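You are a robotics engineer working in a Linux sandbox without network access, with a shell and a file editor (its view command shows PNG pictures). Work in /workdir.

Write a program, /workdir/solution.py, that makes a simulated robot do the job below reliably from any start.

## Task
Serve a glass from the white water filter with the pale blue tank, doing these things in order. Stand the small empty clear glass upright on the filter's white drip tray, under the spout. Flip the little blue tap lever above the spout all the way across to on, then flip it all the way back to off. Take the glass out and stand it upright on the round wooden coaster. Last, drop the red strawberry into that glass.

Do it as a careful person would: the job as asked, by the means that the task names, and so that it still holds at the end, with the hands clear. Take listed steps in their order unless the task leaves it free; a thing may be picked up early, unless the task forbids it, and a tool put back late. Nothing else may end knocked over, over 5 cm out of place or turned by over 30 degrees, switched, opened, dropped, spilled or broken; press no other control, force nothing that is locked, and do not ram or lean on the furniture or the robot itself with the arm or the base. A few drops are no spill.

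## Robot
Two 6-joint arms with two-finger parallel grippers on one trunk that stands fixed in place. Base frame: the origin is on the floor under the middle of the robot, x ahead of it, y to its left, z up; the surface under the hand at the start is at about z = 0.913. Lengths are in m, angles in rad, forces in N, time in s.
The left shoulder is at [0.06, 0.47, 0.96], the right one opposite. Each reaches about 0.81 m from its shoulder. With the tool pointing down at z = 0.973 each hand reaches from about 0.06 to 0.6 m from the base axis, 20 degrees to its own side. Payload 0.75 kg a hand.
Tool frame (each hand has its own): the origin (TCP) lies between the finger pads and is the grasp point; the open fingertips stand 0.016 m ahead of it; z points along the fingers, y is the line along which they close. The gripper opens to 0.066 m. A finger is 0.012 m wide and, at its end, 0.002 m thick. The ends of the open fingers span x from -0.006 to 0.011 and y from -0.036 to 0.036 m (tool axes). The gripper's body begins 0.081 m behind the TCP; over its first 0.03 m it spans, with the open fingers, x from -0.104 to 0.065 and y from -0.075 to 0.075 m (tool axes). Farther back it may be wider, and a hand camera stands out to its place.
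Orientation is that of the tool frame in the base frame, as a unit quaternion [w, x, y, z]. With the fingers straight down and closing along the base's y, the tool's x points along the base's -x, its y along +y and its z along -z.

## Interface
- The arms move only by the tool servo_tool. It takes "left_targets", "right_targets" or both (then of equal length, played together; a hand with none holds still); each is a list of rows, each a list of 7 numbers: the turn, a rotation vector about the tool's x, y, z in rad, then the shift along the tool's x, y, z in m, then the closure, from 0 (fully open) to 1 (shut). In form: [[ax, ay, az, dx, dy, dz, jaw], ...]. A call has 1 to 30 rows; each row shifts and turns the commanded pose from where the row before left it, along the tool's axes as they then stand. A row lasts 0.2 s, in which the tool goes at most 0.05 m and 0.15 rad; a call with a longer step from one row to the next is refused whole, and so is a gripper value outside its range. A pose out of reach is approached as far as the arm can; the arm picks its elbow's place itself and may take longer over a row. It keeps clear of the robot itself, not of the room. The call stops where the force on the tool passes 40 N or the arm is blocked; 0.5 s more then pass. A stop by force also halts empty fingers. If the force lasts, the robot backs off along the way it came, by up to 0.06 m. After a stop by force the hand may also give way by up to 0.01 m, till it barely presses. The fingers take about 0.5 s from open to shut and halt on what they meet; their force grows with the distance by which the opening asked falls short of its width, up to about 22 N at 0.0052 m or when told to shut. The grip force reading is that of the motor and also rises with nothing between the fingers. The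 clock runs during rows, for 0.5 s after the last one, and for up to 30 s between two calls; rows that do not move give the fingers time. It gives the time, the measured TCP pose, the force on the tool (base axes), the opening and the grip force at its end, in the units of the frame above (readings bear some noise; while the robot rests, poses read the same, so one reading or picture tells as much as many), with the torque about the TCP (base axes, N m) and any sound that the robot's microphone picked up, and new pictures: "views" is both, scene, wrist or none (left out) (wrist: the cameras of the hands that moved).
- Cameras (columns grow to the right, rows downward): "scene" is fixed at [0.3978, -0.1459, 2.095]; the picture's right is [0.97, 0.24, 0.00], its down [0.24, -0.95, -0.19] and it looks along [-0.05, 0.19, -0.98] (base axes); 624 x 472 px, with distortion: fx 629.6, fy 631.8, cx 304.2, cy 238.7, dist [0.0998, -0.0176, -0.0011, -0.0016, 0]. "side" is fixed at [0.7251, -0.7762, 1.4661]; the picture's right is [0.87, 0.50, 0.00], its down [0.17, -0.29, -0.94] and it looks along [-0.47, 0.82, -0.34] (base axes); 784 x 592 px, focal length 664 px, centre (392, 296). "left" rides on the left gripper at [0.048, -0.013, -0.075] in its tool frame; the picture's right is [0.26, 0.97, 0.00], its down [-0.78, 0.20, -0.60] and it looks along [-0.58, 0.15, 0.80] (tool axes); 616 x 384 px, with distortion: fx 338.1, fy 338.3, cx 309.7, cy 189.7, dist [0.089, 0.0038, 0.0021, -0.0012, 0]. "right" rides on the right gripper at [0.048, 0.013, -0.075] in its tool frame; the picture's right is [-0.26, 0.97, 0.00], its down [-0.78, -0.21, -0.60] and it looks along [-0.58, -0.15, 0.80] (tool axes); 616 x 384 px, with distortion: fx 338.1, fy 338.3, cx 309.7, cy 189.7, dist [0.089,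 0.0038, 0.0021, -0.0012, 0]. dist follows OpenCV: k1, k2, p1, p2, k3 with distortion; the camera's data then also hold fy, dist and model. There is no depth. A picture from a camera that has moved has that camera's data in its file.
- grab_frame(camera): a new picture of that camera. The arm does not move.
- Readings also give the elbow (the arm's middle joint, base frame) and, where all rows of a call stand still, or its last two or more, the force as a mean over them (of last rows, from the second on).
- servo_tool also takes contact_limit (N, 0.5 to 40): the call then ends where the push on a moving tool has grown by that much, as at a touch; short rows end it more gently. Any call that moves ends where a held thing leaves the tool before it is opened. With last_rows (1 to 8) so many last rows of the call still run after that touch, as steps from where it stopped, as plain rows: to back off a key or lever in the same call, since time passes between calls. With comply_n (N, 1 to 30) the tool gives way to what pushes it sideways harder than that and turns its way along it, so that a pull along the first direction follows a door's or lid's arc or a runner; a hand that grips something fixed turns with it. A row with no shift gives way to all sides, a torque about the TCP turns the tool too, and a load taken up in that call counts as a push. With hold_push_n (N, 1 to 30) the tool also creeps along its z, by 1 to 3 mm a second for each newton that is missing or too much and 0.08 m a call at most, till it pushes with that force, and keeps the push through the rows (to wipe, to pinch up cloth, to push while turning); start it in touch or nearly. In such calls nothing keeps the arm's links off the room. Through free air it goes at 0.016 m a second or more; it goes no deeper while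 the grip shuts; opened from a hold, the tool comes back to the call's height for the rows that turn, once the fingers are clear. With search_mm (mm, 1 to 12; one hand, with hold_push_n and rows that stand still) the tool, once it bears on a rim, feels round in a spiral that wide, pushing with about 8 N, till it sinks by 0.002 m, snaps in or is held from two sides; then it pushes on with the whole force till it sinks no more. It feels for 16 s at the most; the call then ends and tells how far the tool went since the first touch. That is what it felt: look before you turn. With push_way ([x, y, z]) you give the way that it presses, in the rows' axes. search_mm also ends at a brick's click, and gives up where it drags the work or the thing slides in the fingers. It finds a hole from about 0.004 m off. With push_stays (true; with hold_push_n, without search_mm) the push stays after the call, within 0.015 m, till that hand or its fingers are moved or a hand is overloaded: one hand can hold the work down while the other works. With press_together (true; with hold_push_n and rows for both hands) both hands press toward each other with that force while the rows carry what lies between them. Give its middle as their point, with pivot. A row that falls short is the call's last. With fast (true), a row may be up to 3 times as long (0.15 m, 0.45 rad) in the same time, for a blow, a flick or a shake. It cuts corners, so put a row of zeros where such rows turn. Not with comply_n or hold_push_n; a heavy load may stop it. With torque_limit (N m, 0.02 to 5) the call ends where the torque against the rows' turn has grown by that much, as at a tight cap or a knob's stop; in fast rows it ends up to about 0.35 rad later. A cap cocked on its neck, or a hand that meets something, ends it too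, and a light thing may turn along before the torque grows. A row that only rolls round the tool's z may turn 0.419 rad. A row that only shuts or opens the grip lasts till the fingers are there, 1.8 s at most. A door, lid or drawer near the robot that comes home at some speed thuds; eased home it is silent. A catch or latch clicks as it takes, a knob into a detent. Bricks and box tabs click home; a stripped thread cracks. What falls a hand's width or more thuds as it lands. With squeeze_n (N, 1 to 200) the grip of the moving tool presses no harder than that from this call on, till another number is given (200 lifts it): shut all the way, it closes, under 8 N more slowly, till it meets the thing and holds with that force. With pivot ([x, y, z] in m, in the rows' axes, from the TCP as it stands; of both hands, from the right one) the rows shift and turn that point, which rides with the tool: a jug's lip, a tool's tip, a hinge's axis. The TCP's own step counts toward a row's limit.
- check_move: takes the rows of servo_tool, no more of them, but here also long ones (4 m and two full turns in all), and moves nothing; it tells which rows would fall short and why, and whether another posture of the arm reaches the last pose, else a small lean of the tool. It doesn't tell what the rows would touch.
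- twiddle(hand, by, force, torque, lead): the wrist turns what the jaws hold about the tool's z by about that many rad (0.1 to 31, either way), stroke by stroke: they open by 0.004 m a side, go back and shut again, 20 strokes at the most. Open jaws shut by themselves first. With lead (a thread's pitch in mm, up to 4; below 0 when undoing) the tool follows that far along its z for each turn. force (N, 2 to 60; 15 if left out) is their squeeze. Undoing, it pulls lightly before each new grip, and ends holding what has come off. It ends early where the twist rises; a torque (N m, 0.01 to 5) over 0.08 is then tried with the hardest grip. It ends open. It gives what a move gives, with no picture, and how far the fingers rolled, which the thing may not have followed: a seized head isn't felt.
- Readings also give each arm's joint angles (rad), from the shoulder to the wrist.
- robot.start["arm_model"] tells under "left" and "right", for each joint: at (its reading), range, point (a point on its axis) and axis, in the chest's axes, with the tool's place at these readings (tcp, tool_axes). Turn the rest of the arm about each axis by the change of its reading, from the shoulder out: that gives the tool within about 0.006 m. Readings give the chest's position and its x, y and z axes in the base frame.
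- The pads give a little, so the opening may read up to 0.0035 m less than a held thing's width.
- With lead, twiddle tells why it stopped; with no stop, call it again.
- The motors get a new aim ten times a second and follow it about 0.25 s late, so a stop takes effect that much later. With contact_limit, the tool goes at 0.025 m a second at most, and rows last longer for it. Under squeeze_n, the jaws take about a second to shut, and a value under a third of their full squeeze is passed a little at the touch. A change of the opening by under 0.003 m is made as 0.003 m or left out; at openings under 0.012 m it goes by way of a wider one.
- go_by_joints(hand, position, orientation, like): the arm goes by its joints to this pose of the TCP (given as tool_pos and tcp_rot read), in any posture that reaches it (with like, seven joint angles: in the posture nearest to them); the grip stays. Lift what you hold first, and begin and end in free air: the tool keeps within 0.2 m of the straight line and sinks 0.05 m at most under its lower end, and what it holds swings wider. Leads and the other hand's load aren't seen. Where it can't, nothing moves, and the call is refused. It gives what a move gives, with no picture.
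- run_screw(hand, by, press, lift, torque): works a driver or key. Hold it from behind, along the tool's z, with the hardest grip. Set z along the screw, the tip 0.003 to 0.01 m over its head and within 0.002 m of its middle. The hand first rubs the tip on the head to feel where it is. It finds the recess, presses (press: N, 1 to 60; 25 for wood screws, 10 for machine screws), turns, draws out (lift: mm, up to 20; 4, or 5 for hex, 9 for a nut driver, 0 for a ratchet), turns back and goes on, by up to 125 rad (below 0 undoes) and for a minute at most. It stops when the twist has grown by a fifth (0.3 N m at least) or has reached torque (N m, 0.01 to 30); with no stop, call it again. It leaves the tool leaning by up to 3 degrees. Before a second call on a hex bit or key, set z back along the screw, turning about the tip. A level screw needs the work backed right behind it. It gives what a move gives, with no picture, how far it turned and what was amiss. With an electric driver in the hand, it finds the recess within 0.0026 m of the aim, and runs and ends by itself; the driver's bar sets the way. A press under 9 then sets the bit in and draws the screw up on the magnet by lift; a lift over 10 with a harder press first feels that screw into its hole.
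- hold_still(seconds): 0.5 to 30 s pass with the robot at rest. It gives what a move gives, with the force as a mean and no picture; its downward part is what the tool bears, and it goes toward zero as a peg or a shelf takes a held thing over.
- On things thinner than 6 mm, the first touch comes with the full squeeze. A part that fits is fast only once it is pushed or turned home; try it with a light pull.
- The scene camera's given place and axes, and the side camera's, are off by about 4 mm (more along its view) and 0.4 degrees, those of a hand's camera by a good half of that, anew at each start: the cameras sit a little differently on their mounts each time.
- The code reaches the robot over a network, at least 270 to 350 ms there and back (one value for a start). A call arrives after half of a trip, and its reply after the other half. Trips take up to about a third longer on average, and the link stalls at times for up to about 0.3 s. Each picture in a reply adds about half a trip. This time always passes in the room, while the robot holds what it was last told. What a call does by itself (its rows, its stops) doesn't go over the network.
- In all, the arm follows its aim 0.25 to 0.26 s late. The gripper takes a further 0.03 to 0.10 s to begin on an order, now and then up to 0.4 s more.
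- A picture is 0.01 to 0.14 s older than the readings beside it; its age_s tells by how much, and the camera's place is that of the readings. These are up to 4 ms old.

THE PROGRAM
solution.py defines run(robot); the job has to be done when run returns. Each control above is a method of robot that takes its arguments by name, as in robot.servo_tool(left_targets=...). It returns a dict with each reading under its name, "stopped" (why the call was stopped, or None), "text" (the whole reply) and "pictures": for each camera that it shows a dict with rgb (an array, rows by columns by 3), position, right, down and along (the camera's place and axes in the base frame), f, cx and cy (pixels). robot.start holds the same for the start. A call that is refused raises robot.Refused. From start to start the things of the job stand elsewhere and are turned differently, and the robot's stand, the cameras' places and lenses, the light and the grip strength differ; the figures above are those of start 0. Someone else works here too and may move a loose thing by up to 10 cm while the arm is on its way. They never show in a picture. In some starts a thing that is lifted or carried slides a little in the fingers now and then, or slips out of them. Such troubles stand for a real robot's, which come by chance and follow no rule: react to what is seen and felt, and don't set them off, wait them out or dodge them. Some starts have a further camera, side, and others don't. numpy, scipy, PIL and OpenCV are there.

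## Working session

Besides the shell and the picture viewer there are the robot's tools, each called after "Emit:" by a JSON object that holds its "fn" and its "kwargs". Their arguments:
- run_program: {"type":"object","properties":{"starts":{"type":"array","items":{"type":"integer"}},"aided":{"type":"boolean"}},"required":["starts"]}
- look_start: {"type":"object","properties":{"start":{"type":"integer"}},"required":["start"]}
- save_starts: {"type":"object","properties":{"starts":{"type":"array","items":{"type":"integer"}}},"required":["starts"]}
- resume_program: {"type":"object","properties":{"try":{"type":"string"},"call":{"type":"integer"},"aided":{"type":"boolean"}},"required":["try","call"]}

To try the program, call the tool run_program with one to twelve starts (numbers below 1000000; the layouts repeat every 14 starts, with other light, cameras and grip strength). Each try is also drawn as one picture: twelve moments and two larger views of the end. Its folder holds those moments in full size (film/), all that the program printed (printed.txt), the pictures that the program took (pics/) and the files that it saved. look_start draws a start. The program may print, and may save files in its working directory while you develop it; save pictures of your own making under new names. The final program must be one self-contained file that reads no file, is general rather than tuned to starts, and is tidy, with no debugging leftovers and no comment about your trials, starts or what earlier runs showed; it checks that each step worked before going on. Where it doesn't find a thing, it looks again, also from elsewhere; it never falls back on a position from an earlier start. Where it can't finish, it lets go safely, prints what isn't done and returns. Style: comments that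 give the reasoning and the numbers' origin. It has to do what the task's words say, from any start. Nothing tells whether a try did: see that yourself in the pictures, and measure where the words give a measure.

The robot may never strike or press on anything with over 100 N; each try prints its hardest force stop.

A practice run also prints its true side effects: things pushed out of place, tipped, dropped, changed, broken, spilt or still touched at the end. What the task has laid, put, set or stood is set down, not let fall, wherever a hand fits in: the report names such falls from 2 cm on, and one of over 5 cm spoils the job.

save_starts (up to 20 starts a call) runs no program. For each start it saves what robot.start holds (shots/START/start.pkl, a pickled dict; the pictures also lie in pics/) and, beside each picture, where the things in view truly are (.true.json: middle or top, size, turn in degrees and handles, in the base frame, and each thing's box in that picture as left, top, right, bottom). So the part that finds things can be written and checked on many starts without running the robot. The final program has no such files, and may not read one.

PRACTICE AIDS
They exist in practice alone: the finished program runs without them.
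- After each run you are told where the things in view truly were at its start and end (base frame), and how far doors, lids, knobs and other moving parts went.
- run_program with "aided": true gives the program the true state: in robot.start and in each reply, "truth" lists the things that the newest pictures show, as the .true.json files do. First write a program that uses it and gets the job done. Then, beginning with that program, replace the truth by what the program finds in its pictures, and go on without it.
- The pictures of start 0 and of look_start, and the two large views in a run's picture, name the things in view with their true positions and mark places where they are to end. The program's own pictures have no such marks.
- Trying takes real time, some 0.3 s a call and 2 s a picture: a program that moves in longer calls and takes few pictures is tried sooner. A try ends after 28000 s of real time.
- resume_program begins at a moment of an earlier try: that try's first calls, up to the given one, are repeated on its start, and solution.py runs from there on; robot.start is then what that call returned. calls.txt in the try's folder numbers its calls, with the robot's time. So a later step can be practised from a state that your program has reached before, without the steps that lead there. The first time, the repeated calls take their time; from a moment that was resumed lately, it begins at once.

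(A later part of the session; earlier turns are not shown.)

```bash
cd /workdir; cat src/d_counter.py src/e_arm.py
```

```text
# ---------------------------------------------------------------------------------- the counter

def pattern(rgb, valid):
    """The counter's pattern without the light on it: local contrasts of brightness and hue."""
    r, g, b = np.moveaxis(np.log(rgb + 12), -1, 0)
    weight = np.float32(valid)
    tones = np.dstack([(r + g + b) / 3, r - b, 1.5 * g - 0.75 * (r + b)]) * weight[..., None]
    mean = blur(tones, 9) / (blur(weight, 9)[..., None] + 1e-4)
    return np.clip(tones - mean, -0.4, 0.4) * weight[..., None]


def open_up(mask, cells):
    kernel = cv2.getStructuringElement(cv2.MORPH_ELLIPSE, (cells, cells))
    return cv2.morphologyEx(np.uint8(mask), cv2.MORPH_OPEN, kernel) > 0


def distance_to(mask, step):
    return cv2.distanceTransform(np.uint8(~mask), cv2.DIST_L2, 5) * step


class Counter:
    """The overhead picture as a map: the pattern to steer by, and where other things stand."""

    def __init__(self, view, outlines):
        """`outlines` are point sets round the things that are known and handled by name."""
        self.grid = grid = Grid((0.14, -0.72), (0.90, 0.72), 0.002)
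        rgb, in_picture = grid.plan(view, COUNTER_Z)
        for outline in outlines:
            view.hide(outline, 2)
        self.valid = grid.plan(view, COUNTER_Z)[1]
        self.pattern = pattern(rgb, self.valid)

        # Whatever differs much from the counter's colour round about is something else.
        smooth = np.uint8(blur(rgb, 1.5))
        usual = smooth.copy()
        middle = self.valid & (abs(grid.x - 0.45) < 0.15) & (abs(grid.y) < 0.3)
        usual[~self.valid | (abs(grid.x - 0.47) > 0.2)] = np.median(smooth[middle], axis=0)
        tones = np.log(smooth + 10.0) - np.log(cv2.medianBlur(usual, 121) + 10.0)
        foreign = open_up(self.valid & ((np.ptp(tones, axis=2) > 0.35) | (tones.mean(2) > 0.35)), 4)

        # Patches that reach back to the robot are the floor beyond the counter's edge.  The others
        # are filled in, for jugs and cups show as rings.  What is under 56 mm across is a coloured
        # tile, a stain or too low to matter.
        floor, clutter = np.zeros((2, *foreign.shape), np.uint8)
        for outline in cv2.findContours(np.uint8(foreign), cv2.RETR_EXTERNAL,
                                        cv2.CHAIN_APPROX_SIMPLE)[0]:
            if grid.low[0] + outline[..., 0].min() * grid.step < 0.23:
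                cv2.fillPoly(floor, [outline], 1)
            elif cv2.contourArea(outline) * grid.step ** 2 < 0.02:
                cv2.fillConvexPoly(clutter, cv2.convexHull(outline), 1)
            else:
                cv2.fillPoly(clutter, [outline], 1)
        self.clutter_gap = distance_to(open_up(clutter, 28), grid.step)
        self.edge_gap = distance_to((floor > 0) | ~in_picture, grid.step)

    def matches(self, view, slack, half):
        """Pairs of points (as the view places a patch, as the map has it), within `slack` cells."""
        height = view.position[2] - COUNTER_Z
        reach = max(2.2 * height, 0.3)  # farther out the counter is seen too much from the side
        grid, margin = self.grid, half + slack
        low = np.maximum(np.round((view.position[:2] - reach - grid.low) / grid.step), 0).astype(int)
        size = int(2 * reach / grid.step)
        cells = np.s_[low[1]:low[1] + size, low[0]:low[0] + size]
        known, known_valid = self.pattern[cells], self.valid[cells]
        if min(known_valid.shape) <= 2 * margin:
            return np.zeros((0, 4))
        part = Grid(grid.low + low * grid.step, grid.low, grid.step)
        part.x, part.y = grid.x[cells], grid.y[cells]
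        rgb, valid = part.plan(view, COUNTER_Z)
        valid &= (part.distance(view.position) < reach)
        seen = pattern(rgb, valid)
        cover = cv2.blur(np.float32(valid & known_valid), (2 * half + 1,) * 2)
        stride = int(np.clip(np.sqrt(np.count_nonzero(cover > 0.75) / 150), 4, 14))
        pairs = []
        for i in range(margin, valid.shape[0] - margin, stride):
            for j in range(margin, valid.shape[1] - margin, stride):
                if cover[i, j] < 0.75:
                    continue
                fit = cv2.matchTemplate(
                    known[i - margin:i + margin + 1, j - margin:j + margin + 1],
                    seen[i - half:i + half + 1, j - half:j + half + 1], cv2.TM_CCOEFF_NORMED)
                a, b = np.unravel_index(fit.argmax(), fit.shape)
                if fit[a, b] > 0.4 and 0 < a < 2 * slack and 0 < b < 2 * slack:
                    shift = np.array([b + vertex(*fit[a, b - 1:b + 2]),
                                      a + vertex(*fit[a - 1:a + 2, b])]) - slack
                    here = np.array([part.x[i, j], part.y[i, j]])
                    pairs.append([*here, *(here + shift * grid.step)])
        return np.array(pairs).reshape(-1, 4)


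def vertex(before, peak, after):
    """Where the parabola through three values has its top, counted from the middle one."""
    return 0.5 * (before - after) / (before - 2 * peak + after - 1e-9)


# ---------------------------------------------------------------------------------- the arms

# Link sizes as robot.start["arm_model"] gives them; the upper arm leans forward at angle zero.
UPPER_ARM, UPPER_LEAN, FOREARM, WRIST_TO_TCP = 0.3058, 0.1962, 0.300, 0.1997

# Straight edges of the open finger on the tool's +y side, as pairs of ends in the tool frame.
FINGER_EDGES = np.array([
    [[9.9, 35.6, 10.4], [17.0, 49.3, -23.3]], [[8.9, 31.9, 12.8], [0.7, 31.6, 12.3]],
    [[0.5, 30.9, 7.3], [-32.5, 47.7, -29.7]], [[4.8, 34.1, -9.7], [11.7, 37.9, -45.6]],
    [[2.0, 34.2, -8.7], [-9.1, 37.1, -39.6]], [[10.4, 33.0, 7.8], [19.0, 37.7, -37.0]]]) / 1000
MIRROR = np.array([1, -1, 1])
OPEN_WIDTH = 0.066

# Stages of matching a picture with the map: how far a patch may lie off and half its size, in
# cells of 2 mm.  The wide search tells the tiles apart by their tones.  The narrow one is for a
# camera too low for that: it stays under half a tile, so that it cannot slip to the next.
WIDE_SEARCH, NARROW_SEARCH = ((24, 17), (5, 12), (3, 12)), ((5, 11), (3, 11))


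def aim(yaw, dip):
    """Tool axes with the fingers towards `yaw`, `dip` below level, and the camera on top."""
    return rot_z(yaw) @ rot_y(np.pi / 2 + dip) @ rot_z(np.pi)


class Arm:
    """Kinematics of one arm, with joint angles signed as those of the right one."""

    def __init__(self, side, start):
        model = start["arm_model"][side]
        self.side = side
        self.shoulder = np.array(start["chest position"]) + model["point"][1]
        self.signs = np.array([-1, 1, 1, -1, 1, -1]) if side == "left" else np.ones(6)
        self.limits = np.delete(np.array(model["range"]), 2, axis=0)

    def elbow(self, joints):
        return self.shoulder + (rot_z(joints[0]) @ rot_y(joints[1] + UPPER_LEAN))[:, 2] * UPPER_ARM

    def pose(self, joints):
        forearm = rot_z(joints[0]) @ rot_y(joints[1] + joints[2])
        axes = forearm @ rot_z(joints[3]) @ rot_y(joints[4]) @ rot_z(joints[5])
        return axes, self.elbow(joints) + forearm[:, 2] * FOREARM + axes[:, 2] * WRIST_TO_TCP

    def joints(self, axes, position):
        """Angles with the elbow up and the wrist bent forward, for one pose or an array of them.

        A pose out of reach gives the stretched arm."""
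        x, y, z = np.moveaxis(position - axes[..., 2] * WRIST_TO_TCP - self.shoulder, -1, 0)
        span = np.minimum(np.sqrt(x * x + y * y + z * z), UPPER_ARM + FOREARM - 1e-6)
        waist, slope = np.arctan2(y, x), np.arctan2(np.hypot(x, y), z)
        upper = slope - np.arccos((UPPER_ARM ** 2 + span ** 2 - FOREARM ** 2) / (2 * UPPER_ARM * span))
        fore = slope + np.arccos((FOREARM ** 2 + span ** 2 - UPPER_ARM ** 2) / (2 * FOREARM * span))
        forearm = Rotation.from_euler("ZY", np.stack([waist, fore], -1)).as_matrix()
        m = np.swapaxes(forearm, -1, -2) @ axes
        return np.stack([waist, upper - UPPER_LEAN, fore - upper + UPPER_LEAN,
                         np.arctan2(m[..., 1, 2], m[..., 0, 2]), np.arccos(np.clip(m[..., 2, 2], -1, 1)),
                         np.arctan2(m[..., 2, 1], -m[..., 2, 0])], -1)

    def strain(self, joints):
        """A cost for awkward postures; infinite for those that are not to be used.

        With the elbow nearly straight, the joints' friction alone reads as almost the 40 N that
        stop a move.  With the wrist nearly straight, its two rolls race."""
        room = np.minimum(joints - self.limits[:, 0], self.limits[:, 1] - joints).min(-1)
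        elbow, wrist = joints[..., 2], joints[..., 4]
        cost = (4 * ramp(elbow, 62 * DEG, 40 * DEG) ** 2 + 2 * ramp(wrist, 35 * DEG, 12 * DEG) ** 2
                + 2 * ramp(room, 30 * DEG, 8 * DEG) ** 2 + 2 * ramp(elbow, 135 * DEG, 155 * DEG) ** 2)
        unfit = (room < 8 * DEG) | (elbow < 40 * DEG) | (elbow > 155 * DEG) | (wrist < 12 * DEG)
        return np.where(unfit, np.inf, cost)

    def lag(self, joints):
        """Reading minus command of each joint while it turns the minus way and the plus way.

        Shoulder and elbow lag only while they lift, the shoulder more the farther out it holds
        the arm; the others lag a little both ways."""
        out = apart(self.pose(joints)[1], self.shoulder)
        return np.array([[0.15, 0.3 + 3.4 * out, 1.1, 0.2, 0.2, 0.2],
                         [-0.15, 0.05, -0.1, -0.2, -0.2, -0.2]]) * DEG


def between(a, b, step=0.012, angle=0.05):
    """Evenly spaced poses from a (left out) to b."""
    swing = turn_vector(b[0] @ a[0].T)
    count = int(max(np.linalg.norm(b[1] - a[1]) / step, np.linalg.norm(swing) / angle) + 1)
    return [(turn(swing * t) @ a[0], a[1] + (b[1] - a[1]) * t)
            for t in np.arange(1, count + 1) / count]


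def camera_error(view):
    """Shift and turn of a wrist camera on its mount, from where its picture shows the open fingers.

    `view` is placed in the tool frame.  The mount can be off by more than the room beside the glass."""
    grey = np.log(blur(np.float32(view.rgb), 1.0) + 10).mean(2)
    slope = np.dstack([cv2.Sobel(grey, -1, 1, 0), cv2.Sobel(grey, -1, 0, 1)]) / 8
    edges = np.concatenate([FINGER_EDGES, FINGER_EDGES * MIRROR])
    points = np.linspace(edges[:, 0], edges[:, 1], 24, axis=1)
    ends = view.pixels(edges)
    normals = (ends[:, 1] - ends[:, 0])[:, ::-1] * (1, -1)
    normals /= np.linalg.norm(normals, axis=1, keepdims=True)

    # Roughly: the shift, out to five times its usual size, at which most edges show.
    shifts = np.mgrid[-10:10.1, -8:8.1:0.8, -10:10.1].reshape(3, -1).T / 1000
    found = view.sample(blur(slope, 1.2), points[:, ::2].reshape(-1, 3) - shifts[:, None])
    contrast = np.einsum("seki,ei->se", found.reshape(len(shifts), len(edges), 12, 2), normals) / 12
    error = np.r_[shifts[np.tanh(abs(contrast) / 0.02).sum(1).argmax()], 0, 0, 0]

    # Finely: where the edges truly lie in the picture, in three stretches each.
    position, axes = view.position, view.axes
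    view.position = position + error[:3]
    offsets, owners, pixels = np.arange(-4, 4.1, 0.5), [], []
    for edge, line in enumerate(view.pixels(points)):
        for stretch in np.split(line, 3):
            uv = np.float32(stretch[:, None] + offsets[:, None] * normals[edge])
            across = cv2.remap(slope, uv[..., 0], uv[..., 1], cv2.INTER_LINEAR) @ normals[edge]
            strength = abs(across.mean(0))
            k = strength.argmax()
            if 0 < k < len(offsets) - 1 and strength[k] > 0.012:
                owners.append(edge)
                pixels.append(stretch[4] + normals[edge] * (offsets[k] + vertex(*strength[k - 1:k + 2]) / 2))
    view.position = position
    if len(pixels) < 18:
        return None
    rays = view.rays(pixels)

    def misfit(e):
        planes = np.cross(*np.moveaxis(edges[owners] - position - e[:3], 1, 0))
        off = (planes * (rays @ turn(e[3:]).T)).sum(1) / np.linalg.norm(planes, axis=1)
        return np.r_[off * view.lens[0, 0] / 0.5, e[:3] / 0.003, e[3:] / 0.003]

    fit = least_squares(misfit, error, loss="soft_l1", x_scale=0.002)
    return (turn(fit.x[3:]) @ axes, position + fit.x[:3]) if np.median(abs(fit.fun)) < 1.5 else None


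class Hand(Arm):
    """An arm as it is driven: poses given to it and told by it are true ones, in the map's frame."""

    def __init__(self, robot, side):
        super().__init__(side, robot.start)
        self.robot, self.reply = robot, robot.start
        self.command = self.read_pose()
        self.home = self.read_joints()
        self.jaw = 0.0
        self.lag_bias = np.zeros((2, 6))
        self.error = np.zeros(6)  # true minus read: the turn about the tool's axes, then the shift
        self.error_known_at = None  # the joint angles at the last match with the map
        self.mount = None
        self.calibrate(robot.start["pictures"][side])

    def read_pose(self):
        w, x, y, z = self.reply[self.side + "_tcp_rot"]
        return Rotation.from_quat([x, y, z, w]).as_matrix(), np.array(self.reply[self.side + "_tool_pos"])

    def read_joints(self):
        return np.delete(self.reply[self.side + "_joint angles"], 2) * self.signs

    def width(self):
        return self.reply[self.side + "_width"]

    def true_pose(self, error=None):
        error = self.error if error is None else error
        axes, position = self.read_pose()
        return axes @ turn(error[:3]), position + error[3:]

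    def calibrate(self, picture):
        view = View(picture)
        axes, position = self.read_pose()
        view.axes, view.position = axes.T @ view.axes, axes.T @ (view.position - position)
        measured = camera_error(view)
        self.calibrated = measured is not None
        self.mount = measured or (view.axes, view.position)

    # ------------------------------------------------------------------------------ moving

    def joints_for(self, axes, position):
        """The joint readings at which the hand truly has this pose."""
        return self.joints(axes @ turn(self.error[:3]).T, position - self.error[3:])

    def joint_errors(self):
        """The reading's error as offsets of the joints, which hold roughly in other postures too."""
        return self.joints(*self.true_pose()) - self.joints(*self.read_pose())

    def check_stop(self):
        if self.reply["stopped"]:
            self.command = self.read_pose()
            raise Trouble(self.reply["stopped"])

    def swing(self, joints):
        """Go to a posture by the joints; for long ways and big turns of the wrist, in free air."""
        axes, position = self.pose(joints)
        true_axes, true_position = self.pose(joints + self.joint_errors())
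        x, y, z, w = Rotation.from_matrix(axes).as_quat()
        try:
            self.reply = self.robot.go_by_joints(
                hand=self.side, position=position.tolist(), orientation=[w, x, y, z],
                like=np.insert(joints * self.signs, 2, 0).tolist())
        except self.robot.Refused as refusal:
            raise Trouble(str(refusal)) from refusal
        self.command, self.error_known_at = (axes, position), None
        self.error = np.r_[turn_vector(axes.T @ true_axes), true_position - position]
        self.check_stop()

    def commands_along(self, poses):
        """Commands that take the true hand through the poses, the joints' lag allowed for."""
        joints = self.read_joints()
        lag = joints - self.joints(*self.command)
        turned, way, commands = np.zeros(6), np.zeros(6), []
        for pose in poses:
            target = self.joints_for(*pose)
            step, joints = target - joints, target
            turned = np.where(step * way < 0, 0, turned) + abs(step)
            way = np.where(step == 0, way, np.sign(step))
            minus, plus = self.lag(joints) + self.lag_bias
            # A joint that is to stay within a fifth of a degree is left stuck where it is.
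            lag += ramp(turned, 0.05 * DEG, 0.2 * DEG) * (np.where(way > 0, plus, minus) - lag)
            commands.append(self.pose(joints - lag))
        return commands, way * (turned > 0.6 * DEG)

    def send(self, commands, look, end_width=None, **options):
        """Play commanded poses, one a row; then take the fingers to `end_width`, if one is given."""
        rows = []
        for command in commands:
            for axes, position in between(self.command, command, 0.045, 0.14):
                before, origin = self.command
                rows.append([*turn_vector(before.T @ axes).tolist(),
                             *(before.T @ (position - origin)).tolist(), self.jaw])
                self.command = axes, position
        if end_width is not None:
            self.jaw = float(1 - end_width / OPEN_WIDTH)
            rows.append([0.0] * 6 + [self.jaw])
        for first in range(0, len(rows), 30):
            views = "wrist" if look and first + 30 >= len(rows) else "none"
            self.reply = self.robot.servo_tool(**{self.side + "_targets": rows[first:first + 30]},
                                               views=views, **options)
            self.check_stop()

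    def move(self, *poses, step=0.012, look=True, in_air=True, end_width=None):
        """Move along straight lines through true poses, `step` a row."""
        stations = [self.true_pose(), *poses]
        path = [p for a, b in zip(stations, stations[1:]) for p in between(a, b, step, 5 * step)]
        commands, ways = self.commands_along(path)
        self.send(commands, look, end_width)
        if in_air:  # joints that have just been turning show their lag under the present load
            joints = self.read_joints()
            extra = joints - self.joints(*self.command) - self.lag(joints)
            self.lag_bias += 0.5 * np.array([ways < 0, ways > 0]) * (
                np.clip(extra, -DEG, DEG) - self.lag_bias)

    def set_fingers(self, width, squeeze=200, look=False):
        """Open or close to this width, pressing with `squeeze` newtons at most (200: no limit)."""
        self.send([], look, width, squeeze_n=squeeze)

    # ------------------------------------------------------------------------------ seeing

    def place_camera(self, view, error):
        axes, position = self.true_pose(error)
        view.axes, view.position = axes @ self.mount[0], position + axes @ self.mount[1]

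    def finger_outlines(self):
        """Corner points of each finger and of the carriage that it sits on, in the tool frame."""
        finger = [[11, 32, 15], [11, 37, 15], [-2, 31, 15], [-3, 36, 14], [19, 37, -40],
                  [19, 52, -26], [-36, 48, -32], [-30, 40, -45], [-20, 66, -30]]
        carriage = [[17, 42, -28], [17, 110, -30], [-40, 110, -30], [-40, 46, -36], [20, 42, -50]]
        shift = np.array([0, (self.width() - OPEN_WIDTH) / 2, 0])
        return [(np.array(part) / 1000 + shift) * side
                for part in (finger, carriage) for side in (1, MIRROR)]

    def look(self, counter, outlines=()):
        """The newest wrist picture, truly placed; `outlines` are things that hide the counter."""
        picture = self.reply["pictures"].pop(self.side, None)
        picture = picture or self.robot.grab_frame(camera=self.side)["pictures"][self.side]
        if not self.calibrated and self.jaw == 0:
            self.calibrate(picture)
        view = View(picture)
        view.axes, view.position = self.mount
        for outline in self.finger_outlines():
            view.hide(outline, 3)
        joints = self.read_joints()
        if self.error_known_at is not None and abs(joints - self.error_known_at).max() < 0.6:
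            doubt = np.repeat([1.2 * DEG, 0.004], 3)  # what the play of the joints adds in a move
            searches = [(self.error, WIDE_SEARCH), (self.error, NARROW_SEARCH)]
        else:
            doubt = np.repeat([5 * DEG, 0.015], 3)  # all that the readings may be off
            tilts = np.vstack([np.zeros(6), np.eye(6)[:2], -np.eye(6)[:2]]) * 5 * DEG
            searches = [(guess, WIDE_SEARCH) for guess in (self.error, *tilts)]
        found = (self.match(view, counter, outlines, *search, doubt) for search in searches)
        error = next((error for error in found if error is not None), None)
        view.matched = error is not None
        if view.matched:
            self.error, self.error_known_at = error, joints
        self.place_camera(view, self.error)
        return view

    def match(self, view, counter, outlines, error, stages, doubt):
        """Search from `error` for the error at which the picture lies on the map; None if it won't."""
        fingers = view.free
        for slack, half in stages:
            self.place_camera(view, error)
            view.free = fingers.copy()
            for outline in outlines:
                view.hide(outline, 4)
            pairs = counter.matches(view, slack, half)
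            view.free = fingers
            if len(pairs) >= 10 and slack > 5:
                agree = cv2.findHomography(pairs[:, :2], pairs[:, 2:], cv2.RANSAC, 0.003)[1]
                pairs = pairs[agree.ravel() > 0]
            if len(pairs) < 10:
                return None
            pixels = view.pixels(np.c_[pairs[:, :2], np.full(len(pairs), COUNTER_Z)])

            def misfit(e):
                self.place_camera(view, e)
                off = (view.on_level(pixels, COUNTER_Z)[:, :2] - pairs[:, 2:]).ravel() / 0.001
                # Patches overlap about ninefold, so each counts a third as much as it seems to.
                return np.r_[np.sign(off) * np.sqrt(np.log1p(off ** 2)) / 2, (e - self.error) / doubt]

            error = least_squares(misfit, error, x_scale=doubt).x
            self.place_camera(view, error)
            good = np.linalg.norm(view.on_level(pixels, COUNTER_Z)[:, :2] - pairs[:, 2:], axis=1) < 0.0013
        count, share = (40, 0.7) if stages is WIDE_SEARCH else (12, 0.5)  # wide ones can fit by chance
        plausible = np.linalg.norm(error[:3]) < 14 * DEG and np.linalg.norm(error[3:]) < 0.055
        return error if good.sum() >= count and good.mean() > share and plausible else None
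```

```bash
cd /workdir; cat src/f_plan.py
```

```text
# ---------------------------------------------------------------------------------- planning

def hand_balls(side, width):
    """Balls that fill the hand, as rows of x, y, z and radius in the tool frame; fingertips first."""
    finger = np.array([[3, 3, 9, 7], [2, 8, -10, 12], [11, 13, -35, 12], [-15, 16, -35, 13],
                       [13, 22, -62, 18], [-20, 22, -62, 18]]) / 1000 + (0, width / 2, 0, 0)
    fingers = np.stack([finger, finger * (1, -1, 1, 1)], 1).reshape(-1, 4)
    rail = [[x, y, -102, 24] for x in (-14, 8) for y in (-54, 0, 54)]
    camera = [[53, -14 if side == "left" else 14, -82, 12]]
    housing = [[-88, y, -117, 26] for y in (-10, 10)] + [[-55, 0, -118, 18]]
    wrist = [[0, 0, -150, 36], [0, 0, -200, 36]]
    return np.vstack([fingers, np.array(rail + camera + housing + wrist) / 1000])


def box_gap(points, low, high):
    out = np.maximum(np.array(low) - points, points - np.array(high))
    return np.linalg.norm(np.maximum(out, 0), axis=-1) + np.minimum(out.max(-1), 0)


def cylinder_gap(points, foot, radius, height):
    out = np.stack([np.linalg.norm(points[..., :2] - foot[:2], axis=-1) - radius,
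                    points[..., 2] - foot[2] - height], -1)
    return np.linalg.norm(np.maximum(out, 0), axis=-1) + np.minimum(out.max(-1), 0)


class Thing:
    """A loose, round thing.  `foot` is the middle of its underside, or None while it is lost."""

    def __init__(self, name, radius, height, shape=cylinder, colour=None):
        self.name, self.radius, self.height = name, radius, height
        self.shape, self.colour = shape, colour
        self.foot = None
        self.not_at = []  # places where a wrist camera has looked for it in vain
        self.tried_from = []  # hands and yaws of the attempts to get at it

    def lose(self):
        self.not_at.append(self.foot)
        self.foot = None

    def outline(self, foot=None):
        return self.shape(self.foot if foot is None else foot, self.radius, self.height)

    def balls(self):
        """Balls that about fill it, with its foot as the origin."""
        small = 0.012
        centres = [ring(6) * (self.radius - small) + UP * z for z in (small, self.height - small)]
        return np.c_[np.vstack(centres), np.full(12, small)]


class Grip:
    """A way of holding a thing.  Its stations are the place of the thing's foot and the hand's yaw."""

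    def __init__(self, hand, thing, dip, offset, opening):
        """`offset` leads from the TCP to the foot: ahead, to the left and up."""
        self.hand, self.thing, self.dip, self.opening = hand, thing, dip, opening
        self.offset = np.array(offset, float)

    def pose(self, station, back=0.0):
        """The hand's pose at a station, or `back` before it on the way in.

        The way in is steeper than the fingers, which keeps the thing in the camera's view."""
        yaw, slope = station[3], self.dip + 15 * DEG
        away = back * np.array([-np.cos(slope), 0, np.sin(slope)])
        return aim(yaw, self.dip), station[:3] + rot_z(yaw) @ (away - self.offset)

    def station(self):
        """The station at which the hand truly is."""
        axes, position = self.hand.true_pose()
        yaw = np.arctan2(axes[0, 1], -axes[1, 1])
        return np.r_[position + axes @ aim(0, self.dip).T @ self.offset, yaw]

    def holds_at(self, foot):
        """Take note of where the thing truly sits in the hand."""
        axes, position = self.hand.true_pose()
        self.offset = aim(0, self.dip) @ axes.T @ (foot - position)

    def load(self):
        balls = self.thing.balls()
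        return np.c_[(balls[:, :3] + self.offset) @ aim(0, self.dip), balls[:, 3]]


class Room:
    """What is known to stand on the counter, and how near a hand would come to it."""

    CLUTTER_TOP = COUNTER_Z + 0.19  # heights are not seen from above: take that of a tall jug
    WAY_IN = 0.13  # a hand is steered by its camera from this far before a thing

    def __init__(self):
        self.filter = self.counter = None
        self.glass = Thing("glass", GLASS_R, GLASS_H)
        self.coaster = Thing("coaster", COASTER_R, COASTER_Z - COUNTER_Z, colour=woodiness)
        self.berry = Thing("strawberry", BERRY_R, BERRY_H, ellipsoid, redness)

    def things(self, but=None):
        return [t for t in (self.glass, self.coaster, self.berry) if t.foot is not None and t.name != but]

    def outlines(self):
        tank = self.filter.to_room(cylinder(TANK_FOOT, TANK_R, TANK_H))
        return [tank, *map(self.filter.corners, FILTER_BOXES), *(t.outline() for t in self.things())]

    def tray_gap(self, points):
        """How far points lie beside the filter's foot, as seen from above."""
        low, high = FILTER_BOXES["tray"]
        return box_gap(self.filter.to_own(points)[..., :2], low[:2], high[:2])

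    def support(self, points):
        """The height of what a thing would stand on at these points."""
        level = np.where(self.tray_gap(points) < 0, TRAY_Z, COUNTER_Z)
        if self.coaster.foot is None:
            return level
        on_coaster = np.linalg.norm((points - self.coaster.foot)[..., :2], axis=-1) < COASTER_R
        return np.where(on_coaster, COASTER_Z, level)

    def free_spots(self):
        """Places on the bare counter, within reach of both hands, where a thing may be put by."""
        spots = np.mgrid[0.33:0.52:0.035, -0.21:0.22:0.035, COUNTER_Z:COUNTER_Z + 1].reshape(3, -1).T
        gaps = [self.tray_gap(spots)] + [self.counter.grid.value(gap, spots) - 0.015
                                         for gap in (self.counter.clutter_gap, self.counter.edge_gap)]
        gaps += [cylinder_gap(spots, t.foot, t.radius, t.height) for t in self.things("glass")]
        return list(spots[np.min(gaps, axis=0) > GLASS_R + 0.02])

    # ------------------------------------------------------------------------------ costs

    def crowding(self, poses, balls, but=None, low_balls=0, margin=0.0):
        """Cost of each pose for coming near things; infinite where a ball would touch one.

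        The first `low_balls` are meant to come close to what they are over."""
        axes, positions = poses
        centres, radii = positions[:, None] + np.einsum("nij,bj->nbi", axes, balls[:, :3]), balls[:, 3]
        own = self.filter.to_own(centres)
        gaps = [(box_gap(own, *box), 0.022, part == "tray")
                for part, box in FILTER_BOXES.items() if part != but]
        gaps += [(cylinder_gap(centres, t.foot, t.radius, t.height), 0.03, t is self.coaster)
                 for t in self.things(but)]
        gaps += [(cylinder_gap(own, TANK_FOOT, TANK_R, TANK_H), 0.022, False),
                 (centres[..., 2] - COUNTER_Z, 0.025, True)]
        cost = 0
        for gap, wanted, flat in gaps:
            gap = (gap - radii)[:, low_balls if flat else 0:].min(1)
            cost = cost + np.where(gap < 0.003, np.inf, 3 * ramp(gap, wanted + margin, 0) ** 2)
        # The clutter's outlines are too wide rather than too narrow, so they only cost.
        beside = self.counter.grid.value(self.counter.clutter_gap, centres)
        gap = (np.hypot(beside, np.maximum(centres[..., 2] - self.CLUTTER_TOP, 0)) - radii).min(1)
        return cost + 12 * ramp(gap, 0.04 + margin, -0.03) ** 2

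    def costs(self, grip, poses, loaded=False):
        """Cost of each pose, and the side of its stop that the wrist's roll is on there."""
        poses = tuple(np.array(part) for part in zip(*poses))
        load = grip.load() if loaded else np.zeros((0, 4))
        balls = np.vstack([load, hand_balls(grip.hand.side, grip.opening)])
        joints = grip.hand.joints_for(*poses)
        return (grip.hand.strain(joints) + self.crowding(poses, balls, grip.thing.name, len(load) + 4),
                np.sign(joints[:, 5]))

    def ways_in(self, grip, foot, yaws=np.arange(-100, 101, 10) * DEG):
        """The yaws from which the grip can be brought to a place, as (cost, yaw, side), best first."""
        backs = 0, 0.03, 0.07, self.WAY_IN
        poses = [grip.pose(np.r_[foot, yaw], back) for yaw in yaws for back in backs]
        costs, sides = (a.reshape(len(yaws), -1) for a in self.costs(grip, poses))
        costs = np.where(np.ptp(sides, axis=1) == 0, costs.max(1), np.inf)
        # A new attempt should see the thing from another side.
        costs += [0.6 * grip.thing.tried_from.count((grip.hand.side, yaw)) for yaw in yaws]
        return sorted(way for way in zip(costs, yaws, sides[:, 0]) if way[0] < np.inf)

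    def route(self, grip, start, end):
        """The cheapest way to carry between stations, straight or by a corner: (cost, stations)."""
        rises = (0, 0.03, 0.06) if abs(end[2] - start[2]) > 0.03 else (0,)
        best = np.inf, None
        for shift in itertools.product((0, -0.05, -0.1, -0.16, 0.05, 0.1), (0, -0.07, 0.07), rises, [0]):
            corners = np.array([start, (start + end) / 2 + shift, end])
            lengths = np.linalg.norm(np.diff(corners, axis=0) * (1, 1, 1, 0.15), axis=1)
            if 3 * lengths.sum() >= best[0]:
                continue
            path = np.vstack([np.linspace(a, b, int(length / 0.012) + 2)[1:]
                              for a, b, length in zip(corners, corners[1:], lengths)])
            costs, sides = self.costs(grip, [grip.pose(station) for station in path], True)
            cost = 3 * lengths.sum() + costs.max() / 2 + costs.mean()
            if cost < best[0] and np.ptp(sides) == 0:
                best = cost, path
        return best

    def passage(self, hand, start, end):
        """Postures to swing through to the posture `end`, the shoulder drawn back as need be."""
        options = []
        for lift in np.array([0, 15, 30, 45]) * DEG:
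            back = np.array([0, -lift, 0, 0, 0, 0])
            corners = [start, start + back, end + back, end] if lift else [start, end]
            # Legs are kept short so that the robot has no room to choose a way of its own.
            path = [q for a, b in zip(corners, corners[1:])
                    for q in np.linspace(a, b, int(abs(b - a).max() / 1.1) + 2)[1:]]
            poses = [hand.pose(q) for a, b in zip(corners, corners[1:]) for q in np.linspace(a, b, 25)]
            costs = self.crowding(tuple(np.array(part) for part in zip(*poses)),
                                  hand_balls(hand.side, OPEN_WIDTH), margin=0.04)
            options.append((np.minimum(costs, 50).max() + np.minimum(costs, 50).mean() + 2 * lift, path))
        return min(options, key=lambda option: option[0])[1]


def pairings(here, there):
    """Pairs of ways in that the wrist can join without passing its stop, as (cost, yaw, yaw)."""
    return sorted((cost_a + cost_b + 0.2 * abs(yaw_a - yaw_b), yaw_a, yaw_b)
                  for cost_a, yaw_a, side_a in here for cost_b, yaw_b, side_b in there
                  if side_a == side_b)
```

```bash
cd /workdir; sed -n 1,300p src/g_job.py
```

```text
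# ---------------------------------------------------------------------------------- the job

WORK_MIDDLE = np.array([0.42, 0, COUNTER_Z])  # of the part of the counter that the hands reach
GRIP_DEPTH = 0.022  # the fingers hold the glass this far under its rim
CARRY_Z = (TRAY_Z + FILTER_BOXES["nozzle"][0][2] - GLASS_H) / 2  # as clear of tray as of nozzle
LEVER_GAP = 0.020  # the fingers' opening round the lever: room to go in, and little idle travel
BERRY_SQUEEZE = 4  # newtons; soft fruit dents from about 7


class Job:
    def __init__(self, robot):
        self.robot, self.room = robot, Room()
        self.hands = [Hand(robot, side) for side in ("left", "right")]
        self.grip = None  # the grip with which a hand is at a thing, or holds it
        self.holding = False
        self.flipped_on = False
        self.glass_guesses = []
        self.lever = Thing("lever", 0.005, 0.023)

    # ------------------------------------------------------------------------------ looking

    def picture(self, camera):
        view = View(self.robot.grab_frame(camera=camera)["pictures"][camera])
        for hand in self.hands:
            axes, position = hand.true_pose()
            for *centre, radius in hand_balls(hand.side, hand.width()):
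                view.hide(ellipsoid(position + axes @ centre - UP * radius, radius, 2 * radius), 6)
        return view

    def look(self, hand):
        return hand.look(self.room.counter, self.room.outlines())

    def survey(self):
        """Map the counter from above, and find the filter and whatever is lost."""
        room = self.room
        for hand in self.hands:
            self.park(hand)
        view = self.picture("scene")
        others = (self.picture(camera) for camera in self.robot.start["pictures"])
        found = (find_filter(v) for v in itertools.chain([view], others))
        room.filter = next(filter(None, found), room.filter)
        if room.filter is None:
            raise Trouble("no camera shows the water filter")
        self.glance(view)
        room.counter = Counter(view, room.outlines())
        self.glass_guesses = self.guess_glass(view)
        if room.glass.foot is None and not room.glass.not_at and self.glass_guesses:
            room.glass.foot = self.glass_guesses[0]
            room.counter = Counter(view, room.outlines())

    def glance(self, view):
        """Bring the coaster and the strawberry up to date from the overhead picture."""
        for thing in (self.room.coaster, self.room.berry):
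            places = find_outline(view, thing.colour, thing.outline(WORK_MIDDLE), WORK_MIDDLE, 0.55, 0.002, 4)
            ranked = [(score * roundness(view, foot + UP * thing.height / 2, thing.radius)
                       * 0.7 ** sum(apart(foot, place) < 0.02 for place in thing.not_at), *foot)
                      for score, foot in places if foot[0] < 0.75]
            score, *foot = max(ranked, default=(0,))
            # Only a clear sight overrules what is known: an arm or the glass may be over the thing.
            if score > (0.25 if thing.foot is None else 0.45):
                if thing.foot is None or apart(foot, thing.foot) > 0.012:
                    thing.foot = np.array(foot)

    def guess_glass(self, view):
        """Where the overhead picture shows a rim over bare counter; a wrist camera has to confirm it."""
        room, grid = self.room, work_grid(0.0015)
        points = np.dstack([grid.x, grid.y, np.zeros_like(grid.x)])
        bare = ((grid.x < 0.72) & (room.tray_gap(points) > 0.02)
                & (room.counter.grid.value(room.counter.clutter_gap, points) > 0.02)
                & (room.counter.grid.value(room.counter.edge_gap, points) > 0.025))
        # The thick base shows as a disc that is paler than the counter round it.
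        grey = np.log(grid.plan(view, COUNTER_Z + 0.008)[0].min(2) + 10)
        base = ramp(grid.disc_mean(grey, 0, 0.018) - grid.disc_mean(grey, 0.026, 0.042), 0, 0.15)
        # Among the appliances at the back and the sides, much else is round and clear.
        remote = ramp(grid.distance(WORK_MIDDLE), 0.2, 0.45)
        scores = (ring_scores(view, grid, COUNTER_Z + GLASS_H) + 0.1 * base - 0.15 * remote) * bare
        for place in room.glass.not_at:
            scores[grid.distance(place) < 0.02] *= 0.7
        return [foot for score, foot in grid.peaks(scores, COUNTER_Z, 3, 0.06) if score > 0.15]

    def spot_glass(self, view, near, reach):
        room, best = self.room, (0, None)
        for part in ("spout", "nozzle"):
            view.hide(room.filter.corners(part), 3)
        grid = Grid.around(near, reach + 0.035, 0.001)
        support = room.support(np.dstack([grid.x, grid.y, np.zeros_like(grid.x)]))
        within = grid.distance(near) <= reach
        for level in np.unique(support[within]):
            scores = ring_scores(view, grid, level + GLASS_H) * (within & (support == level))
            for score, top in grid.peaks(scores, level + GLASS_H, 2, 0.01):
                edges, middle = fit_rim(view, top, 0)
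                if score + edges > best[0]:  # the level is surer than the height from the rim's size
                    best = score + edges, view.on_level(view.pixels(middle), top[2])[0] - UP * GLASS_H
        self._q = best[0]
        return best[1] if best[0] > 0.85 else None

    def spot(self, thing, view, near, reach=0.13):
        """The thing's foot if a wrist picture shows it within `reach`, which allows for a shove."""
        room = self.room
        if thing is room.glass:
            return self.spot_glass(view, near, reach)
        near = at_height(near, COUNTER_Z if thing is room.coaster else room.support(near))
        for reach, step in ((reach, 0.0015), (0.01, 0.0007)):  # the outline depends on the place
            score, near = find_outline(view, thing.colour, thing.outline(near), near, reach, step)[0]
        if score > (0.45 if thing is room.coaster else 0.62):  # a glass breaks up the coaster's edge
            return near
        if thing is room.berry and room.glass.foot is not None:
            inside = room.glass.foot + UP * 0.008
            score, near = find_outline(view, pinkness, thing.outline(inside), inside, 0.02, 0.001)[0]
            return near if score > 0.45 else None
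        return None

    def follow(self, thing, view):
        """Find the thing again in a wrist picture and tell how far it has moved."""
        foot = self.spot(thing, view, thing.foot)
        if foot is None:
            thing.lose()
            raise Trouble(f"the {thing.name} is not where it was")
        before, thing.foot = thing.foot, foot
        return apart(foot, before)

    def follow_tray(self, view):
        """Place the filter by the dark ring round its grille, if the picture shows that."""
        place = self.room.filter
        grid = Grid.around(place.origin, GRILLE_R + 0.025, 0.001)
        scores = ring_scores(view, grid, TRAY_Z, GRILLE_R) * (grid.distance(place.origin) < 0.015)
        score, middle = grid.peaks(scores, 0, 1, 0)[0]
        if score > 0.35:
            place.origin = middle
        return score > 0.35

    def locate(self, thing):
        """If the thing is lost, look for it: from above, then with a wrist camera place by place."""
        room = self.room
        if thing.foot is not None:
            return
        self.survey()
        places = [*(self.glass_guesses if thing is room.glass else []), *thing.not_at[-1:],
                  self.under_spout(),
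                  *((x, y) for x in (0.36, 0.54) for y in (0, -0.18, 0.18, -0.36, 0.36))]
        for place in places:
            if thing.foot is not None:
                return
            place = at_height(place, COUNTER_Z)
            # From 0.2 m the camera takes in a wide patch, and the hand stays above an unseen glass.
            poses = [(grip, grip.pose(np.r_[place, yaw], 0.2))
                     for grip in self.grips(room.glass) for yaw in np.arange(-90, 91, 15) * DEG]
            costs = [room.costs(grip, [pose])[0][0] for grip, pose in poses]
            grip, pose = poses[np.argmin(costs)]
            if min(costs) < 4:
                self.travel(grip.hand, pose)
                thing.foot = self.spot(thing, self.look(grip.hand), place, 0.16)
        if thing.foot is None:
            raise Trouble(f"no camera shows the {thing.name}")

    # ------------------------------------------------------------------------------ getting about

    def withdraw(self):
        """Back off from the thing that a hand is at, the way it came."""
        grip, self.grip = self.grip, None
        if grip is not None:
            station = grip.station()
            grip.hand.move(grip.pose(station, 0.03), look=False)
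            grip.hand.move(grip.pose(station, 0.11), step=0.025, look=not grip.hand.jaw)
            if grip.hand.jaw:  # open fingers leave the camera the widest view
                grip.hand.set_fingers(OPEN_WIDTH, look=True)

    def swing(self, hand, joints):
        self.withdraw()
        if abs(joints - hand.read_joints()).max() > 3 * DEG:
            for posture in self.room.passage(hand, hand.read_joints(), joints):
                hand.swing(posture)

    def park(self, hand):
        self.swing(hand, hand.home)

    def travel(self, hand, pose):
        """Bring a hand to a pose in free air, with the other one out of its way."""
        for other in self.hands:
            if other is not hand:
                self.park(other)
        self.swing(hand, hand.joints(*pose) - hand.joint_errors())

    def come_near(self, grip, yaw, find):
        """Bring a hand to where it sees the thing; `find` tells how far a picture shifts it."""
        hand, thing = grip.hand, grip.thing
        thing.tried_from.append((hand.side, yaw))
        self.travel(hand, grip.pose(np.r_[thing.foot, yaw], self.room.WAY_IN))
        view = self.look(hand)
        shift = find(view)
        if not view.matched:
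            raise Trouble("the wrist picture does not match the counter")
        if shift > 0.025 or not self.room.ways_in(grip, thing.foot, [yaw]):
            raise Trouble(f"the {thing.name} is not quite where it was thought to be")
        if abs(hand.width() - grip.opening) > 0.003:
            hand.set_fingers(grip.opening)
        self.grip = grip

    def close_in(self, yaw, find, backs, side_tolerance):
        """Bring the fingers round the thing by way of these distances, looking at each."""
        grip, hand, thing = self.grip, self.grip.hand, self.grip.thing
        for back in backs:
            for _ in range(3):
                hand.move(grip.pose(np.r_[thing.foot, yaw], back))
                if find(self.look(hand)) > 0.01:
                    raise Trouble(f"the {thing.name} has moved")
                goal = grip.pose(np.r_[thing.foot, yaw], back)[1]
                miss = abs((hand.true_pose()[1] - goal) @ rot_z(yaw))
                # Far out there is time to make up for a miss in the next step.
                if (miss < np.array([0.003, side_tolerance, 0.003]) + 0.1 * back).all():
                    break
            if miss.max() > 0.006 + 0.1 * back:
                raise Trouble(f"the hand does not get to the {thing.name}")

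    # ------------------------------------------------------------------------------ carrying

    def grips(self, thing):
        """The ways of holding a thing.  Only flat ones pass under the spout; steep ones reach near."""
        if thing is self.room.glass:
            return [Grip(hand, thing, dip * DEG, (0.004, 0, GRIP_DEPTH - GLASS_H), OPEN_WIDTH)
                    for hand in self.hands for dip in (25, 30, 35, 45)]
        # The fruit's middle goes 6 mm ahead of the TCP, which keeps the fingertips off the counter.
        return [Grip(hand, thing, dip, 0.006 * aim(0, dip)[:, 2] - UP * BERRY_H / 2, 0.052)
                for hand in self.hands for dip in np.array([50, 60, 75]) * DEG]

    def lifted(self, thing, foot, yaw):
        """The station from which a carry starts or at which it ends."""
        if thing is self.room.glass:
            return np.r_[foot[:2], CARRY_Z, yaw]
        return np.r_[foot + UP * 0.035, yaw]

    def plan(self, thing, start, end):
        """The best way for one hand to take a thing from start to end: (cost, grip, yaw, yaw)."""
        room = self.room
        options = [(*pair, grip) for grip in self.grips(thing)
                   for pair in pairings(room.ways_in(grip, start), room.ways_in(grip, end))[:3]]
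        best = np.inf, None, None, None
        for cost, yaw, end_yaw, grip in sorted(options, key=lambda option: option[0])[:10]:
            if cost < best[0]:
                cost += room.route(grip, self.lifted(thing, start, yaw), self.lifted(thing, end, end_yaw))[0]
                if cost < best[0]:
                    best = cost, grip, yaw, end_yaw
        return best

    def relay_spot(self, thing, end):
        """A free spot at which the thing can change hands or grips on its way: (cost, spot)."""
        room, grips = self.room, self.grips(thing)
        ends = [[room.ways_in(grip, place)[:8] for grip in grips] for place in (thing.foot, end)]
        options = []
        for spot in room.free_spots():
            ways = [room.ways_in(grip, spot) for grip in grips]
            options.append((sum(min((pair[0] for a, b in zip(side, ways) for pair in pairings(a, b)[:1]),
                                    default=np.inf) for side in ends)
                            + 3 * (apart(thing.foot, spot) + apart(spot, end)), spot))
        spots = [spot for cost, spot in sorted(options, key=lambda option: option[0])[:4] if cost < np.inf]
        return min(((self.plan(thing, thing.foot, spot)[0] + self.plan(thing, spot, end)[0], spot)
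                    for spot in spots), key=lambda option: option[0], default=(np.inf, None))

    def pick(self, grip, yaw):
        hand, thing = grip.hand, grip.thing
        is_glass = thing is self.room.glass
        backs = (0.095, 0.068, 0.045, 0.028, 0.013, 0) if is_glass else (0.085, 0.05, 0.022, 0)
        find = functools.partial(self.follow, thing)
        self.come_near(grip, yaw, find)
        self.close_in(yaw, find, backs, 0.0015 if is_glass else 0.003)
        grip.holds_at(thing.foot)
        grip.offset[1] = 0  # the fingers centre it
        if is_glass:  # 12 mm under its width gives the full squeeze
            hand.set_fingers(2 * GLASS_R - 0.012, look=True)
        else:
            hand.set_fingers(0, BERRY_SQUEEZE, look=True)
        self.holding = True
        self.check_hold(self.look(hand))
        thing.tried_from = []

    def still_held(self):
        """Whether the fingers stand as wide as the thing; their pads give by some millimetres."""
        return abs(self.grip.hand.width() + 0.004 - 2 * self.grip.thing.radius) < 0.0055

    def check_hold(self, view):
        """See that the thing is still in the fingers, and where it sits there."""
        grip, thing = self.grip, self.grip.thing
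        if not self.still_held():
            raise Trouble(f"the {thing.name} is not in the fingers")
        thing.foot = grip.station()[:3]
        if thing is self.room.glass:
            for part in ("spout", "nozzle"):
                view.hide(self.room.filter.corners(part), 3)
            edges, middle = fit_rim(view, thing.foot + UP * GLASS_H, 0.016)
            if edges > 0.46:
                thing.foot = middle - UP * GLASS_H
                grip.holds_at(thing.foot)

    def go_with_load(self, stations, **options):
        grip = self.grip
        grip.hand.move(*(grip.pose(station) for station in stations), **options)
        grip.thing.foot = grip.station()[:3]
        view = self.look(grip.hand)
```

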